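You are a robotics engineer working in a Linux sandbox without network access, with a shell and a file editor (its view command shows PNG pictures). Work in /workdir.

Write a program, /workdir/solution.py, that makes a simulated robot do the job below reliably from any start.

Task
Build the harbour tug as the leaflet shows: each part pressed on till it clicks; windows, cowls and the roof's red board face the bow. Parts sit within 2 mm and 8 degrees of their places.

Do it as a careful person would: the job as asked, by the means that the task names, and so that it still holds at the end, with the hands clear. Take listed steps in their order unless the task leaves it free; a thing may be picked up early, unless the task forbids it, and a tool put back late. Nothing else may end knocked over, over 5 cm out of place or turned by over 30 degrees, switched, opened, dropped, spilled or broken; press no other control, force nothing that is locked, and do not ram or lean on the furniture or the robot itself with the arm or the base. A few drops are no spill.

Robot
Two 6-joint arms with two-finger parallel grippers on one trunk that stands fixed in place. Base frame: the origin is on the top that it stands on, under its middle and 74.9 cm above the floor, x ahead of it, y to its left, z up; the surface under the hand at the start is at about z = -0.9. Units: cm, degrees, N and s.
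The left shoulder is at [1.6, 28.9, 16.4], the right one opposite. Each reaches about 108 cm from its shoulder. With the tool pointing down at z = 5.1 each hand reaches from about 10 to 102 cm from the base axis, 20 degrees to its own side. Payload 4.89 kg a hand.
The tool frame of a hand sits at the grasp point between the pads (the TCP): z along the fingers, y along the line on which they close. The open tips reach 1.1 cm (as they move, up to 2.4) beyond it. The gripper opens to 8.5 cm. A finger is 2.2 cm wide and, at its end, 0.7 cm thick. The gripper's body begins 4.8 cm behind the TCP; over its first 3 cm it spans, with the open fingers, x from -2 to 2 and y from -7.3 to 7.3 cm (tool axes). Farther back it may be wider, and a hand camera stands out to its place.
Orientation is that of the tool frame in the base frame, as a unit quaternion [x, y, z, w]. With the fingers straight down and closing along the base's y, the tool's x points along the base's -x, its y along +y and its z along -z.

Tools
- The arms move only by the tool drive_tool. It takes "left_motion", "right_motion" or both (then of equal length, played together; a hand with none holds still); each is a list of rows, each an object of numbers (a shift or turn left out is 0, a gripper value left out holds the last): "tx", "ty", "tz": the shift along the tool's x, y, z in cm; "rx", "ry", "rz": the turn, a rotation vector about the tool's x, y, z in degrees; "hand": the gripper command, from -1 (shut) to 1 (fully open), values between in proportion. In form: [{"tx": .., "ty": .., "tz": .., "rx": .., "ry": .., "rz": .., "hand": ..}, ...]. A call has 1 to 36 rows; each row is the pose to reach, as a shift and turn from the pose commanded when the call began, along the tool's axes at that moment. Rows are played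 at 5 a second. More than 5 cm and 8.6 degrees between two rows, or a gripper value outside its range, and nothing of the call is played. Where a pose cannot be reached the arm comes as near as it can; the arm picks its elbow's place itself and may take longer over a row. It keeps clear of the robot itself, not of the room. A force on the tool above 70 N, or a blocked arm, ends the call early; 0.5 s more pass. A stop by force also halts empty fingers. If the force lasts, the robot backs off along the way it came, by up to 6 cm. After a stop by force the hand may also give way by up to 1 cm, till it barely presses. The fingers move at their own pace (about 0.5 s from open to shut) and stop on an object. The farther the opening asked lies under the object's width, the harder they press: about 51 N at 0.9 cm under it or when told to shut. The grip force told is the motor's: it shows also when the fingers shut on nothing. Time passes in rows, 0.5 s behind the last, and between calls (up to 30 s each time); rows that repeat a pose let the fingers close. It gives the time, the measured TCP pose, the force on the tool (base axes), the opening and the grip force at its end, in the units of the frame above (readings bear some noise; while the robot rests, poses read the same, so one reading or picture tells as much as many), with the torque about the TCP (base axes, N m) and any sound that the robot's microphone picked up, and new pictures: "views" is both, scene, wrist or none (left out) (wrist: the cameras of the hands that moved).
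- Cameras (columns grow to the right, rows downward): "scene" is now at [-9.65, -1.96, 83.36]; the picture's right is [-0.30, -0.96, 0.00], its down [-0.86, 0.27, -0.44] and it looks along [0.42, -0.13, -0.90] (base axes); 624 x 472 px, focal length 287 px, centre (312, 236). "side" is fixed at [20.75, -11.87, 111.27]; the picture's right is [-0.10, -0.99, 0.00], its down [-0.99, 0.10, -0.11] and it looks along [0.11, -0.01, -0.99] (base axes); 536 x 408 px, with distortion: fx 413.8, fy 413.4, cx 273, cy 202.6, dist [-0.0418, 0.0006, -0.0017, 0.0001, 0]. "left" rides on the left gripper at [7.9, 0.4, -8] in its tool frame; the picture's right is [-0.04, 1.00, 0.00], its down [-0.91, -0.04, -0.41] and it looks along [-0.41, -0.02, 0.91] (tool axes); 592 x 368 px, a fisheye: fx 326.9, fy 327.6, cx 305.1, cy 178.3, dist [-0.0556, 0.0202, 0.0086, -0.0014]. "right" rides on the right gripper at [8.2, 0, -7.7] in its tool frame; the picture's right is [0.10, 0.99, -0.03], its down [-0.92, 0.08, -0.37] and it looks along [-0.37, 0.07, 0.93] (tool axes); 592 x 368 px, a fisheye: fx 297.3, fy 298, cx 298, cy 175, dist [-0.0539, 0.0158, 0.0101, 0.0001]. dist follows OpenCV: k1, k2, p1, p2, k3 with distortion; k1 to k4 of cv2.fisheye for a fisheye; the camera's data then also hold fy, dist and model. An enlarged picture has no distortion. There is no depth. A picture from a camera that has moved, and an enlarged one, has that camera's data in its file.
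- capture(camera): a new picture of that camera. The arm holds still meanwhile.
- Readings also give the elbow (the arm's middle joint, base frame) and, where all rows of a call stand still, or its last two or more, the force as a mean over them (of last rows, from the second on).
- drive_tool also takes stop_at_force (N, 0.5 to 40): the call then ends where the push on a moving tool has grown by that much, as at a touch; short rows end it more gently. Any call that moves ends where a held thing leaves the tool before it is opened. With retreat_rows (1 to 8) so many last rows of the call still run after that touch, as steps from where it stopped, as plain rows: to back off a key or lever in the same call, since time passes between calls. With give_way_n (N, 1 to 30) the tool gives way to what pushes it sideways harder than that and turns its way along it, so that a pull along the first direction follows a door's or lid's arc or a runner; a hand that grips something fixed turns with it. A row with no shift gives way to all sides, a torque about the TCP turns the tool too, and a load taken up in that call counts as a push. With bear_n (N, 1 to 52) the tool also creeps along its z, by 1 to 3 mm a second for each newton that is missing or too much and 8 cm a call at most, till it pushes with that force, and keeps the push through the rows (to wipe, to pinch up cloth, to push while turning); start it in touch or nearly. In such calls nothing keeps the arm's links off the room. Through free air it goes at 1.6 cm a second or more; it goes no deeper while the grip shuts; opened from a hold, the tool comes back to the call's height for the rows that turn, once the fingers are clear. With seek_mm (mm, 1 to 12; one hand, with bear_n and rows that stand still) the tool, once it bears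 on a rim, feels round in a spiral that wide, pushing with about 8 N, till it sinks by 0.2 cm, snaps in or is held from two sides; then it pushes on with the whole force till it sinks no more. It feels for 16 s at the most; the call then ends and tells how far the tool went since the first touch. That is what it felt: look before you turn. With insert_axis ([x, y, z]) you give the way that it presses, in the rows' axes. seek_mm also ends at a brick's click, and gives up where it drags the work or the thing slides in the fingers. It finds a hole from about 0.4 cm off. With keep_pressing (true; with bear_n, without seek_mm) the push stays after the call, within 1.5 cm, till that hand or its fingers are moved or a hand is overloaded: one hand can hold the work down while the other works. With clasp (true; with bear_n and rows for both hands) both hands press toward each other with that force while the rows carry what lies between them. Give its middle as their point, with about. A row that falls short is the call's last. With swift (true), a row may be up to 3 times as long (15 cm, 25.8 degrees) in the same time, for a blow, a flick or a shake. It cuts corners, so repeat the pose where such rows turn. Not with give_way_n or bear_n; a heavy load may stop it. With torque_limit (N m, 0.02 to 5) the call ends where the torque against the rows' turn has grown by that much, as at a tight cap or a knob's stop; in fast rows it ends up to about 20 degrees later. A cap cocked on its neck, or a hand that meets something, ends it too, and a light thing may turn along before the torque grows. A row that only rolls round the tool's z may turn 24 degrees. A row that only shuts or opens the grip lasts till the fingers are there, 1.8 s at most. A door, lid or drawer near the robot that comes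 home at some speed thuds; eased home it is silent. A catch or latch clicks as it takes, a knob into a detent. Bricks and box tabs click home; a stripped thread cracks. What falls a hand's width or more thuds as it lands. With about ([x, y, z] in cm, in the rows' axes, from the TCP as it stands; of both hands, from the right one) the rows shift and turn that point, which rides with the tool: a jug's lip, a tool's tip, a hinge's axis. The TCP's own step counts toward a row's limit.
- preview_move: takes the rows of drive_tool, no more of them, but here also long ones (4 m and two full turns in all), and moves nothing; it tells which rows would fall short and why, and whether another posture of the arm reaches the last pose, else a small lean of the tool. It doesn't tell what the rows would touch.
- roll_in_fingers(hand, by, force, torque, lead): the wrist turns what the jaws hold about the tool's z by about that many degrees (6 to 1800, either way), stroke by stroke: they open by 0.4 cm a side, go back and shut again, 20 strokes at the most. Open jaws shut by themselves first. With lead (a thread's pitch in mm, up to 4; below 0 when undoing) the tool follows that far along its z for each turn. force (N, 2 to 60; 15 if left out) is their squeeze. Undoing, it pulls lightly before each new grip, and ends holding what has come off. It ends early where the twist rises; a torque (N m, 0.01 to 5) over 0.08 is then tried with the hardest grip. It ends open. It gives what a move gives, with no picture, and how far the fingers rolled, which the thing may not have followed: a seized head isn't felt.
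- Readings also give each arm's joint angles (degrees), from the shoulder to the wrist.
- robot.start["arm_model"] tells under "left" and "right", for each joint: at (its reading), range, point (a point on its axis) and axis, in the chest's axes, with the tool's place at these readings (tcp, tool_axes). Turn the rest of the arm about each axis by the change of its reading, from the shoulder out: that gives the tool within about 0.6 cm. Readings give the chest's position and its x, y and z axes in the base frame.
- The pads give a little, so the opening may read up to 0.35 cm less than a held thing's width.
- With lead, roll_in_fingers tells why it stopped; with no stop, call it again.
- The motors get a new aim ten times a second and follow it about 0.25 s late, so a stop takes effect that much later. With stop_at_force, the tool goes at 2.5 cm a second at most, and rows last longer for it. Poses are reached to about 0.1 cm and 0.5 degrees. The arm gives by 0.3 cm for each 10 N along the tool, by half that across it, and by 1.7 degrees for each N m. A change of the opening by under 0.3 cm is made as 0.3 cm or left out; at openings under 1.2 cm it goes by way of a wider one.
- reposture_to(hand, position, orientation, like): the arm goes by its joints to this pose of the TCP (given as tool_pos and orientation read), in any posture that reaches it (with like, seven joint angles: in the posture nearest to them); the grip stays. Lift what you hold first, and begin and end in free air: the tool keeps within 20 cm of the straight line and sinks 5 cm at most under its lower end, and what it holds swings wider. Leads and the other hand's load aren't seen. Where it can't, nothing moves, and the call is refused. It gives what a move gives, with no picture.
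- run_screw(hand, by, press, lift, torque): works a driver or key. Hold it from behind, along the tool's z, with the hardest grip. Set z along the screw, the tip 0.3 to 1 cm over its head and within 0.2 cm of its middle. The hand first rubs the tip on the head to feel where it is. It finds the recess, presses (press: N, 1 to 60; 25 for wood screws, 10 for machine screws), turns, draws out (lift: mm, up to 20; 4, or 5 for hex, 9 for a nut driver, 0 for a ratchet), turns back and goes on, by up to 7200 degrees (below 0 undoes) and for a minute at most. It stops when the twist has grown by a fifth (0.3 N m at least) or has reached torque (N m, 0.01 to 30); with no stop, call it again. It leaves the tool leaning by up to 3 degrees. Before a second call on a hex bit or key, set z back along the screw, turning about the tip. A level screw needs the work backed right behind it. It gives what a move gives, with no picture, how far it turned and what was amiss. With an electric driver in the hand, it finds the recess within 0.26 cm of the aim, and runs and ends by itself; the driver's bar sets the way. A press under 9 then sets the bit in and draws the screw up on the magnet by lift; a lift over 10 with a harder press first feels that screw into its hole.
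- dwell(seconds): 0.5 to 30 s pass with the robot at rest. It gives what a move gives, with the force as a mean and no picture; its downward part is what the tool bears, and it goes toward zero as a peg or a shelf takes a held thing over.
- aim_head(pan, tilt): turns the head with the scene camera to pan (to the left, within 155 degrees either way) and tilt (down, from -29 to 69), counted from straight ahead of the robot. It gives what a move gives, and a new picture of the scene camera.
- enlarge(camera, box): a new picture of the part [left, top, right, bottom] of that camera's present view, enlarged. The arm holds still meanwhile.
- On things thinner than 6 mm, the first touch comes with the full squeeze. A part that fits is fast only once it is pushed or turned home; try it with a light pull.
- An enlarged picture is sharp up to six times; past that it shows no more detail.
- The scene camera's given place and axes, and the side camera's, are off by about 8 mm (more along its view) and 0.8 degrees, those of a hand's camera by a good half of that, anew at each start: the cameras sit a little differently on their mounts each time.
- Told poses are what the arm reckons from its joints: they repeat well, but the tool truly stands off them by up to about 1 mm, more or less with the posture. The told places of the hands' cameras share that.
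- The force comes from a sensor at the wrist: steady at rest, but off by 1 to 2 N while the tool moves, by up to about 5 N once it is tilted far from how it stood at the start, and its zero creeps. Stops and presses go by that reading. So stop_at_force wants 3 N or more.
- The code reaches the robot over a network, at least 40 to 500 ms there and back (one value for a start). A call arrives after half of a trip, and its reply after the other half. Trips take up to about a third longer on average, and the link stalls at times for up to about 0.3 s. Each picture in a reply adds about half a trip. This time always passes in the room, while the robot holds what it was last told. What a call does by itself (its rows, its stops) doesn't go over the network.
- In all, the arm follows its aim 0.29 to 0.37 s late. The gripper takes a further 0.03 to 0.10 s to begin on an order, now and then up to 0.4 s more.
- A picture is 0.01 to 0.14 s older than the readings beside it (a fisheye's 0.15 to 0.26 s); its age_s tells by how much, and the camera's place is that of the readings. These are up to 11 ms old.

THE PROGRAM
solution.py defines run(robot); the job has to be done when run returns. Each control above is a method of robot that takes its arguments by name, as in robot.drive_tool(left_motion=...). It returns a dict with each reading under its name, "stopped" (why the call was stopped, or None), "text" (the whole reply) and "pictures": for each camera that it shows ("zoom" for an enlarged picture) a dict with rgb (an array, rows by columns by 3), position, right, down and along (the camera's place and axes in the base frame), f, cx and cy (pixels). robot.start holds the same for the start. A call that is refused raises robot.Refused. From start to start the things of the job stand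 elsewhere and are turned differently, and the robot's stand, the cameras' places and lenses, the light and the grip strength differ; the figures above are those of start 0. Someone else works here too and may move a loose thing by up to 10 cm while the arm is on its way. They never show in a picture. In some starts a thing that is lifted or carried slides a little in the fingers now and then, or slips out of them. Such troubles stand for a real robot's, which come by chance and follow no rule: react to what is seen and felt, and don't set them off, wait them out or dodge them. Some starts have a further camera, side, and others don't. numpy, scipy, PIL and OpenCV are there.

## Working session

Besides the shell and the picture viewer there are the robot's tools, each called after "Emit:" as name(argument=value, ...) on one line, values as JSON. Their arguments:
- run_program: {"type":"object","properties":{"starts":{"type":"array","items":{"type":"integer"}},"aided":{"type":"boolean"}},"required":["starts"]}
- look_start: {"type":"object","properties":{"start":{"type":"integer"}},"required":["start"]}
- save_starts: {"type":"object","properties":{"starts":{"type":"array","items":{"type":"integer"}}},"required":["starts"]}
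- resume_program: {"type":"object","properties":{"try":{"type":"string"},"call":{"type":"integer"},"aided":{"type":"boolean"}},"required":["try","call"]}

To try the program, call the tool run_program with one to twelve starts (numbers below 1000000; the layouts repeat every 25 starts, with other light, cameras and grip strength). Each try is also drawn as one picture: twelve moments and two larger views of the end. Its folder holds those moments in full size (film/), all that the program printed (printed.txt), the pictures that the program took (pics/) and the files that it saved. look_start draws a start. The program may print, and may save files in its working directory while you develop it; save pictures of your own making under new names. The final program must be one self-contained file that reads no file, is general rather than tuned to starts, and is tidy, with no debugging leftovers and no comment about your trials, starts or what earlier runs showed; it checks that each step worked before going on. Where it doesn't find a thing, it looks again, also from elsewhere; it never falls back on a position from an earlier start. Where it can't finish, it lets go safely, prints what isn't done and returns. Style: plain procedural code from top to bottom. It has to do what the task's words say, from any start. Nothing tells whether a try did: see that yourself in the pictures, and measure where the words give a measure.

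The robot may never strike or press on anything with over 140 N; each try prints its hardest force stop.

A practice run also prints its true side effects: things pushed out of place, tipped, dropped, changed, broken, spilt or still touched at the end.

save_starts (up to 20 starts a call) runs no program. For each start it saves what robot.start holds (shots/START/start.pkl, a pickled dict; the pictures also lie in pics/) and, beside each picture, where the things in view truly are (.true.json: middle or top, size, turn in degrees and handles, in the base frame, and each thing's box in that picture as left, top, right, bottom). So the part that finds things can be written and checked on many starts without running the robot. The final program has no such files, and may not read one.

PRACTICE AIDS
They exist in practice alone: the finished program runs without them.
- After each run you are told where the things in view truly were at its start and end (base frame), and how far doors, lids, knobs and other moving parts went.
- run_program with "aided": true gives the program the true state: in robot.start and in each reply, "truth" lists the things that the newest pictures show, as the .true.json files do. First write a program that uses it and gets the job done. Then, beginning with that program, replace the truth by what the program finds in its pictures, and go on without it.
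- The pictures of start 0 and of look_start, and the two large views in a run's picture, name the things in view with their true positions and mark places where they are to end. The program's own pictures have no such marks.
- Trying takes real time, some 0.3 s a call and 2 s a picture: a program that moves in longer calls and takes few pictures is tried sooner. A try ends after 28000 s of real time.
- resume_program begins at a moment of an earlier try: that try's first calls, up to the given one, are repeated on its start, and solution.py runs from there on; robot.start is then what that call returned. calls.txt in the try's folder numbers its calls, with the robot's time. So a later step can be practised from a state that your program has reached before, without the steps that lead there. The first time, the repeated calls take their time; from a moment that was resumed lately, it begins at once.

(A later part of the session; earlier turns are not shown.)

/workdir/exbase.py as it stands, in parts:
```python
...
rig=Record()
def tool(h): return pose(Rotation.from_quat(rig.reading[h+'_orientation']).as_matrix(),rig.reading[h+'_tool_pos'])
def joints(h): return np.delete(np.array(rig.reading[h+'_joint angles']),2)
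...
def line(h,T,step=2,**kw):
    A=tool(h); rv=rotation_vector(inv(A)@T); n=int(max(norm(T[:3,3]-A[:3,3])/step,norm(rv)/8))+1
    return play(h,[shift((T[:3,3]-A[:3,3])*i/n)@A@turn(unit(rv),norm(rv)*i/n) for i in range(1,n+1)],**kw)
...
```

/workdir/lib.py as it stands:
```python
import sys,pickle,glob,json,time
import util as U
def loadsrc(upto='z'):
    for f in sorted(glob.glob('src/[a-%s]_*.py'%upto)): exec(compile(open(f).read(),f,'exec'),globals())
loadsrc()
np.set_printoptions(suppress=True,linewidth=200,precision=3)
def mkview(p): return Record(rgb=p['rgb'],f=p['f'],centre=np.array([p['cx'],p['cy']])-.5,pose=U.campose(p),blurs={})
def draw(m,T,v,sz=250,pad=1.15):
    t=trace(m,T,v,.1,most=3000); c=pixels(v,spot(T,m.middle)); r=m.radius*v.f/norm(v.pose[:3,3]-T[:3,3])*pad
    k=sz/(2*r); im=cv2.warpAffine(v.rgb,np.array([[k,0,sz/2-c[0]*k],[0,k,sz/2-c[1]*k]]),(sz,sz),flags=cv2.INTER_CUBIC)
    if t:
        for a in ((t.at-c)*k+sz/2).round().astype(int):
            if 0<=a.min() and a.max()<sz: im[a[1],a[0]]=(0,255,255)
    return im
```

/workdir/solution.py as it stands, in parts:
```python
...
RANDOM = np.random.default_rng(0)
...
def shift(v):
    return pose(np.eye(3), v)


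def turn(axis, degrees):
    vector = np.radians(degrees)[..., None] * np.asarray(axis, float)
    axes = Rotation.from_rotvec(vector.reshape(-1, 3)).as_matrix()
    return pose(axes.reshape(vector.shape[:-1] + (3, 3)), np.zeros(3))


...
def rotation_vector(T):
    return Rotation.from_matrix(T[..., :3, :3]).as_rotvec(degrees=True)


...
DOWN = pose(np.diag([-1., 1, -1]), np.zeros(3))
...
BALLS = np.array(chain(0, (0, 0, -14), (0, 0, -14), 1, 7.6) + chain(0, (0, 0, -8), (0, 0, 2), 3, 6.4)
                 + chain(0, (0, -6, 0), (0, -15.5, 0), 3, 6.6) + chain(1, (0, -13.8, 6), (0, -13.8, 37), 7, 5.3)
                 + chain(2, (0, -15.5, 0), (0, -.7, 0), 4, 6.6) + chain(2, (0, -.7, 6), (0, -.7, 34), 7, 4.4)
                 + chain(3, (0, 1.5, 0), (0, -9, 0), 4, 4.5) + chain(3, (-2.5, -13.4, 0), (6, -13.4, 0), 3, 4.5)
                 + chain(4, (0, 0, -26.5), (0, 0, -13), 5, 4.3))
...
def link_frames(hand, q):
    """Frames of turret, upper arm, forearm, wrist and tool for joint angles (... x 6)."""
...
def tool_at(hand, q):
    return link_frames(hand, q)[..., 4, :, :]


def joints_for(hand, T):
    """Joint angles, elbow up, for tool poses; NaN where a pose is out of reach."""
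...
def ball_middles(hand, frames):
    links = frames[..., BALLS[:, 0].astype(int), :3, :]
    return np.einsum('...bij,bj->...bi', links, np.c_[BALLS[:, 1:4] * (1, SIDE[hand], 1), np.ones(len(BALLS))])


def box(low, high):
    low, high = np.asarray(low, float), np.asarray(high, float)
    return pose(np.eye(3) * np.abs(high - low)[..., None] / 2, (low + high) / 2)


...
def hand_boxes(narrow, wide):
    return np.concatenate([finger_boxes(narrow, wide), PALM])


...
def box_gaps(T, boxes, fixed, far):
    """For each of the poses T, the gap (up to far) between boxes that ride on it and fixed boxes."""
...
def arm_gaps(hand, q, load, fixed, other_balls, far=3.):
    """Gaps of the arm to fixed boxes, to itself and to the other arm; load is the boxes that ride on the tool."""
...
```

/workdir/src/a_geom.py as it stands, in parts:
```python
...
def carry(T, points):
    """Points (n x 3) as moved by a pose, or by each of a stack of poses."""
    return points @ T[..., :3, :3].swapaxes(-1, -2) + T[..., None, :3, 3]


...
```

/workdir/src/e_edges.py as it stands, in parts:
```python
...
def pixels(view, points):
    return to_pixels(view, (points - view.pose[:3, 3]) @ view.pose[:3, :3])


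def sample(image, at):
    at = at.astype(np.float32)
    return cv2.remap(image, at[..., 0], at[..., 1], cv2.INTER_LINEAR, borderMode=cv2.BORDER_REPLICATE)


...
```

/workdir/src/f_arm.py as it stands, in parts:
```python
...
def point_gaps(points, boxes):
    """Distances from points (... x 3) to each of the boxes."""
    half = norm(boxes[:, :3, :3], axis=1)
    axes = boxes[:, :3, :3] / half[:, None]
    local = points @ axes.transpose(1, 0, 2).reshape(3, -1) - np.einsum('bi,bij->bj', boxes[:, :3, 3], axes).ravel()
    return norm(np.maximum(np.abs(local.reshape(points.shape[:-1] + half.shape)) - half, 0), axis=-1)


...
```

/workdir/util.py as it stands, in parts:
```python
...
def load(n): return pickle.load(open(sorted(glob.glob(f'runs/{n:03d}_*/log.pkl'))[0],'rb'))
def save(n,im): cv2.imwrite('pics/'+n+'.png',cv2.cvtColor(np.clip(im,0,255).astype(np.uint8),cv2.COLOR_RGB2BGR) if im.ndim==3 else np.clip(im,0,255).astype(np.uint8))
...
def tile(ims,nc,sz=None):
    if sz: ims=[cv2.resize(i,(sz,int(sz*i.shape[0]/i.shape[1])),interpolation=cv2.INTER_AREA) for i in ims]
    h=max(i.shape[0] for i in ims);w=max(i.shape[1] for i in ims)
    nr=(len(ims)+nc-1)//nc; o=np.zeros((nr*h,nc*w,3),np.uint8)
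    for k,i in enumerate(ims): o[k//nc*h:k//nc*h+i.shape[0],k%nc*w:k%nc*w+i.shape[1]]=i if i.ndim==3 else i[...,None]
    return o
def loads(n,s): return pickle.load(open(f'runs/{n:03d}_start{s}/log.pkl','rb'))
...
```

```bash
cd /workdir && cat > t3.py <<'EOF'
from lib import *
ims=[]
for s in (0,1,2,4,5,9):
    L=U.loads(6,s); acc=np.zeros((340,600,3)); best=np.full((340,600),1e9)
    gx,gy=np.meshgrid(np.arange(600)/4,np.arange(340)/4); P=np.stack([80-gy,75-gx,0*gx],-1)
    for p in L:
        if abs(p['along'][2])<.8: continue
        v=mkview(p); uv=pixels(v,P); d=abs(uv-296).max(-1); m=(d<best)&(d<296); acc[m]=sample(v.rgb,uv)[m]; best[m]=d[m]
    ims.append(acc.astype(np.uint8))
U.save('a',U.tile(ims,2))
EOF
rm pics/a.png; python t3.py
```

```text
(no output)
```

View /workdir/pics/a.png

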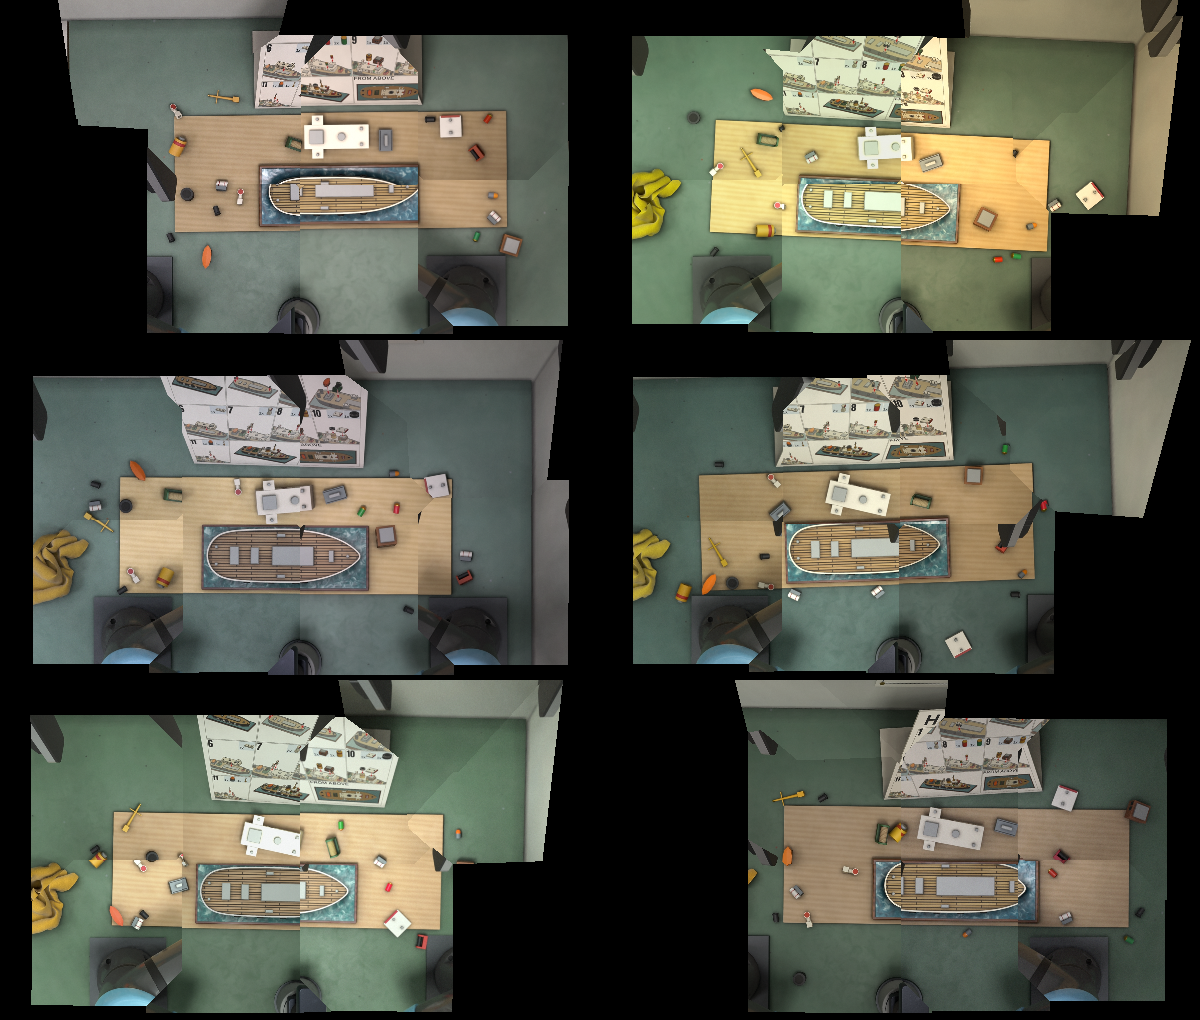

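```bash
cd /workdir && cat > ex3.py <<'EOF'
import time
def run(robot):
    rig.robot=robot; rig.reading=robot.start; h='left'
    line(h,shift((36,8,26))@DOWN)
    out=[]; t0=time.time()
    while len(out)<400 and time.time()-t0<200:
        p=RANDOM.uniform((3,-10,2),(40,56,10)); T=shift(p)@turn(Z,RANDOM.uniform(0,360))@turn(Y,RANDOM.choice([0,25,45,55]))@turn(Z,RANDOM.choice([0,180]))@DOWN
        q=joints_for(h,T)
        if np.isnan(q[0]): continue
        ob=np.c_[ball_middles('right',link_frames('right',joints('right'))),BALLS[:,4]]
        fixed=np.array([box((-5,-5,-1),(5,5,15)),box((-12,-3,15),(3,3,80)),box((-3,33,-1),(15,51,.5))]); B=hand_boxes(8.5,8.5)
        g=min(arm_gaps(h,q[None],B,fixed,ob,9.)[0],box_gaps(T[None],B,fixed,9)[0])
        if not -4<g<6: continue
        part=inv(tool(h))@tool_at(h,np.r_[np.linspace(joints(h),q,9)[1:]])
        rows=[dict(zip(('tx','ty','tz','rx','ry','rz'),map(float,r))) for r in np.c_[part[:,:3,3],rotation_vector(part)]]
        try: r=robot.preview_move(left_motion=rows)
        except robot.Refused as e: print(e); continue
        out.append((T,q,r['text']))
    print(len(out),r.keys())
    pickle.dump(out,open('log.pkl','wb'))
EOF
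cat src/[a-f]_*.py exbase.py ex3.py > solution.py
```

```text
(no output)
```

Emit:
run_program(starts=[0])

```text
start 0: the program ran to its end; ended at 201 s after 401 calls; force stops 0; side effects: none; picture: runs/012_start0/film.png
truly, at the start (base frame, cm): deckhouse middle [45.8, -10.0, 1.6], turned 90.0 degrees; towing winch middle [44.0, 1.2, 1.5], turned -19.0 degrees; engine hatch middle [44.8, -21.5, 0.9], turned -90.0 degrees; lifeboat middle [16.0, 23.3, 0.2], turned -96.0 degrees; anchor windlass middle [41.8, -44.5, 0.9], turned 127.0 degrees; wheelhouse middle [18.6, -52.6, 0.7], turned 163.0 degrees; wheelhouse roof middle [48.1, -38.4, 0.8], turned 2.0 degrees; signal mast middle [55.9, 19.3, -0.4], turned 80.0 degrees; roof beacon middle [30.5, -48.5, 0.7], turned -158.0 degrees; smokestack middle [43.8, 30.2, 1.4], turned -85.0 degrees; smokestack crown middle [31.6, 28.2, 0.6], turned 159.0 degrees; bollard middle [20.8, 32.7, -0.2], turned -64.0 degrees; bollard middle [27.5, 20.8, 0.7], turned -72.0 degrees; bollard middle [49.8, -33.4, 0.7], turned -179.0 degrees; life raft middle [33.8, 19.6, 0.7], turned 85.0 degrees; life raft middle [25.1, -48.7, 0.7], turned 45.0 degrees
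truly, at the end (base frame, cm): deckhouse middle [45.8, -10.0, 1.6], turned 90.0 degrees; towing winch middle [44.0, 1.2, 1.5], turned -19.0 degrees; engine hatch middle [44.8, -21.5, 0.9], turned -90.0 degrees; lifeboat middle [16.0, 23.3, 0.2], turned -96.0 degrees; anchor windlass middle [41.8, -44.5, 0.9], turned 127.0 degrees; wheelhouse middle [18.6, -52.6, 0.7], turned 163.0 degrees; wheelhouse roof middle [48.1, -38.4, 0.8], turned 2.0 degrees; signal mast middle [55.9, 19.3, -0.4], turned 80.0 degrees; roof beacon middle [30.5, -48.5, 0.7], turned -158.0 degrees; smokestack middle [43.8, 30.2, 1.4], turned -85.0 degrees; smokestack crown middle [31.6, 28.2, 0.6], turned 159.0 degrees; bollard middle [20.8, 32.7, -0.2], turned -64.0 degrees; bollard middle [27.5, 20.8, 0.7], turned -72.0 degrees; bollard middle [49.8, -33.4, 0.7], turned -179.0 degrees; life raft middle [33.8, 19.6, 0.7], turned 85.0 degrees; life raft middle [25.1, -48.7, 0.7], turned 45.0 degrees
400 dict_keys(['stopped', 'text', 'every row is in reach', 'pictures'])
```

```bash
cd /workdir && cat > t4.py <<'EOF'
from lib import *
import re,collections
L=U.loads(12,0)
print(collections.Counter(re.sub(r'[-\d.]+','#',t)[:330] for T,q,t in L).most_common(6))
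EOF
python t4.py
```

```text
[('every row is in reach', 310), ("left hand would fall short: row # (row #: the arm would meet the robot's body; short by # cm and # degrees; no clear posture reaches the last pose from here; it does with the tool turned by [#, #, #] degrees about the base axes)", 32), ("left hand would fall short: row # (row #: the arm would meet the robot's body; short by # cm and # degrees; no clear posture reaches the last pose from here)", 12), ("left hand would fall short: row #, # (row #: the arm would meet the robot's body; short by # cm and # degrees; no clear posture reaches the last pose from here)", 11), ('left hand would fall short: row #, # (row #: joint # at its end (# is at the shoulder); short by # cm and # degrees; another posture of the arm reaches the last pose)', 10), ('left hand would fall short: row # (row #: joint # at its end (# is at the shoulder); short by # cm and # degrees; another posture of the arm reaches the last pose)', 9)]
```

```bash
cd /workdir && cat > t4.py <<'EOF'
from lib import *
import re,collections
L=U.loads(12,0); h='left'
d=pickle.load(open('shots/0/start.pkl','rb')); ob=np.c_[ball_middles('right',link_frames('right',np.delete(d['right_joint angles'],2))),BALLS[:,4]]
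fixed=np.array([box((-5,-5,-1),(5,5,15)),box((-12,-3,15),(3,3,80)),box((-3,33,-1),(15,51,.5))]); B=hand_boxes(8.5,8.5)
rows=[]
for T,q,t in L:
    a,b=arm_gaps(h,q[None],B,fixed,ob,9.)[0],box_gaps(T[None],B,fixed,9)[0]
    mid=ball_middles(h,link_frames(h,q)); g=point_gaps(carry(inv(T),mid[:25]),B)-BALLS[:25,4,None]; i,j=np.unravel_index(g.argmin(),g.shape)
    w=norm(mid[29:,None]-mid[None,:18],axis=2)-BALLS[29:,4,None]-BALLS[:18,4]; k,l=np.unravel_index(w.argmin(),w.shape)
    rows.append((min(a,b),a,b,'every' in t,T[:3,3].round(0),q.round(0),(round(float(g.min()),1),int(i),int(j)),(round(float(w.min()),1),int(k+29),int(l)),t[28:130]))
rows.sort(key=lambda r:-r[0])
for lo in range(-4,6): print(lo,sum(r[3] for r in rows if lo<=r[0]<lo+1),sum(not r[3] and 'body' in r[-1] for r in rows if lo<=r[0]<lo+1))
for r in [r for r in rows if not r[3] and 'body' in r[-1]][:12]: print(*np.round(r[1:3],1),*r[4:])
for r in [r for r in rows if not r[3] and 'body' not in r[-1]][:14]: print(r[5],r[-1])
print(d['arm_model']['left'] if 0 else [j['range'] for j in d['arm_model']['left']['joints']] if 'joints' in d['arm_model']['left'] else d['arm_model']['left'].keys())
EOF
python t4.py
```

```text
-4 2 21
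-3 9 16
-2 21 12
-1 19 6
0 23 7
1 39 1
2 39 3
3 52 1
4 57 0
5 49 0
3.1 6.4 [10. 55.  8.] [-83. -15. 146.  94. 118. 148.] (3.8, 1, 0) (9.6, 36, 4) row 7 (row 7: the arm would meet the robot's body; short by 4.0 cm and 196.0 degrees; another posture 
2.9 3.9 [16. 49.  6.] [-55. -11. 148.  97. 113. 156.] (3.6, 0, 0) (8.7, 36, 5) row 8 (row 8: the arm would meet the robot's body; short by 3.8 cm and 249.0 degrees; another posture 
2.7 7.7 [ 8. 20.  7.] [  32.  -26.  151.  101.   80. -158.] (3.4, 6, 12) (7.6, 36, 6) row 8 (row 8: the arm would meet the robot's body; short by 3.2 cm and 239.0 degrees; another posture 
3.4 2.4 [ 7. 15.  3.] [100.  13. 150. 143. 143. -66.] (4.1, 24, 13) (7.7, 29, 8) row 6, 7, 8 (row 6: the arm would meet the robot's body; short by 3.9 cm and 20.0 degrees; another pos
1.2 2.7 [17. 48.  5.] [-30.  -0. 147. 100. 123. 153.] (1.9, 0, 0) (9.7, 29, 8) row 8 (row 8: the arm would meet the robot's body; short by 1.8 cm and 6.0 degrees; no clear posture r
0.8 2.2 [11. 30.  3.] [ 41. -27. 159. 114. 107. 139.] (2.4, 4, 12) (2.3, 29, 7) row 8 (row 8: the arm would meet the robot's body; short by 0.3 cm and 1.0 degrees; no clear posture r
0.8 9.0 [10. 21. 10.] [ 13. -11. 143.  79.  75.  11.] (1.5, 6, 0) (7.5, 36, 6) row 8 (row 8: the arm would meet the robot's body; short by 1.1 cm and 2.0 degrees; no clear posture r
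0.8 1.0 [ 9. 16.  9.] [ 89.  -5. 143. 118. 131. 118.] (8.3, 24, 12) (11.7, 29, 8) row 7, 8 (row 7: the arm would meet the robot's body; short by 1.9 cm and 5.0 degrees; another posture
0.7 6.5 [16. 36.  9.] [ 33. -10. 147.  91. 125. 151.] (1.4, 1, 0) (8.9, 36, 4) row 8 (row 8: the arm would meet the robot's body; short by 1.3 cm and 4.0 degrees; no clear posture r
0.5 9.0 [33.  6.  4.] [ 19.  47. 158. 254.  63. 159.] (15.2, 24, 12) (2.0, 32, 9) row 8 (row 8: the arm would meet the robot's body; short by 0.7 cm and 2.0 degrees; no clear posture r
0.2 7.4 [23. 25.  3.] [ 11. -27. 160. 133.  90. -70.] (5.8, 6, 11) (1.7, 29, 7) row 8 (row 8: the arm would meet the robot's body; short by 0.4 cm and 1.0 degrees; no clear posture r
0.1 7.0 [14. 19.  3.] [ 37. -25. 160. 135.  90.   3.] (3.0, 5, 13) (1.6, 29, 7) row 8 (row 8: the arm would meet the robot's body; short by 0.4 cm and 0.0 degrees; no clear posture r
[  54.   27.  126.  188.  120. -145.] row 8 (row 8: joint 6 at its end (1 is at the shoulder); short by 0.4 cm and 35.0 degrees; another pos
[  55.   23.  128.  173.  102. -153.] row 7, 8 (row 7: joint 6 at its end (1 is at the shoulder); short by 0.6 cm and 51.0 degrees; another 
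[-82. -20. 150. 105.  97. 165.] row 6, 7, 8 (row 6: joint 6 at its end (1 is at the shoulder); short by 1.3 cm and 58.0 degrees; anoth
[  58.   13.  129.  142.   90. -133.] row 8 (row 8: joint 6 at its end (1 is at the shoulder); short by 0.8 cm and 51.0 degrees; another pos
[-89. -22. 152. 107.  99. 159.] row 6, 7, 8 (row 6: joint 6 at its end (1 is at the shoulder); short by 1.5 cm and 63.0 degrees; anoth
[  62.   18.  119.  137.   90. -138.] row 8 (row 8: joint 6 at its end (1 is at the shoulder); short by 0.7 cm and 45.0 degrees; another pos
[  58.   17.  148.  199.  121. -143.] row 8 (row 8: joint 6 at its end (1 is at the shoulder); short by 0.4 cm and 34.0 degrees; another pos
[-55. -18. 155. 137.  90. 167.] row 7, 8 (row 7: joint 6 at its end (1 is at the shoulder); short by 0.7 cm and 33.0 degrees; another 
[  54.  -10.  140.  130.   90. -169.] row 7, 8 (row 7: joint 6 at its end (1 is at the shoulder); short by 0.5 cm and 40.0 degrees; another 
[-115.    5.  145.  100.  116.  160.] row 6, 7, 8 (row 6: joint 6 at its end (1 is at the shoulder); short by 2.2 cm and 73.0 degrees; anoth
[  56.   35.  135.  219.  118. -158.] row 8 (row 8: joint 6 at its end (1 is at the shoulder); short by 0.3 cm and 25.0 degrees; another pos
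[  58.   -1.  135.  134.   90. -170.] row 7, 8 (row 7: joint 6 at its end (1 is at the shoulder); short by 0.5 cm and 39.0 degrees; another 
[  64.   13.  151.  206.  107. -162.] row 7, 8 (row 7: joint 6 at its end (1 is at the shoulder); short by 0.5 cm and 40.0 degrees; another 
[  63.    8.  149.  175.  108. -137.] row 8 (row 8: joint 6 at its end (1 is at the shoulder); short by 0.5 cm and 42.0 degrees; another pos
dict_keys(['at', 'range', 'point', 'axis', 'slides', 'tcp', 'tool_axes'])
```

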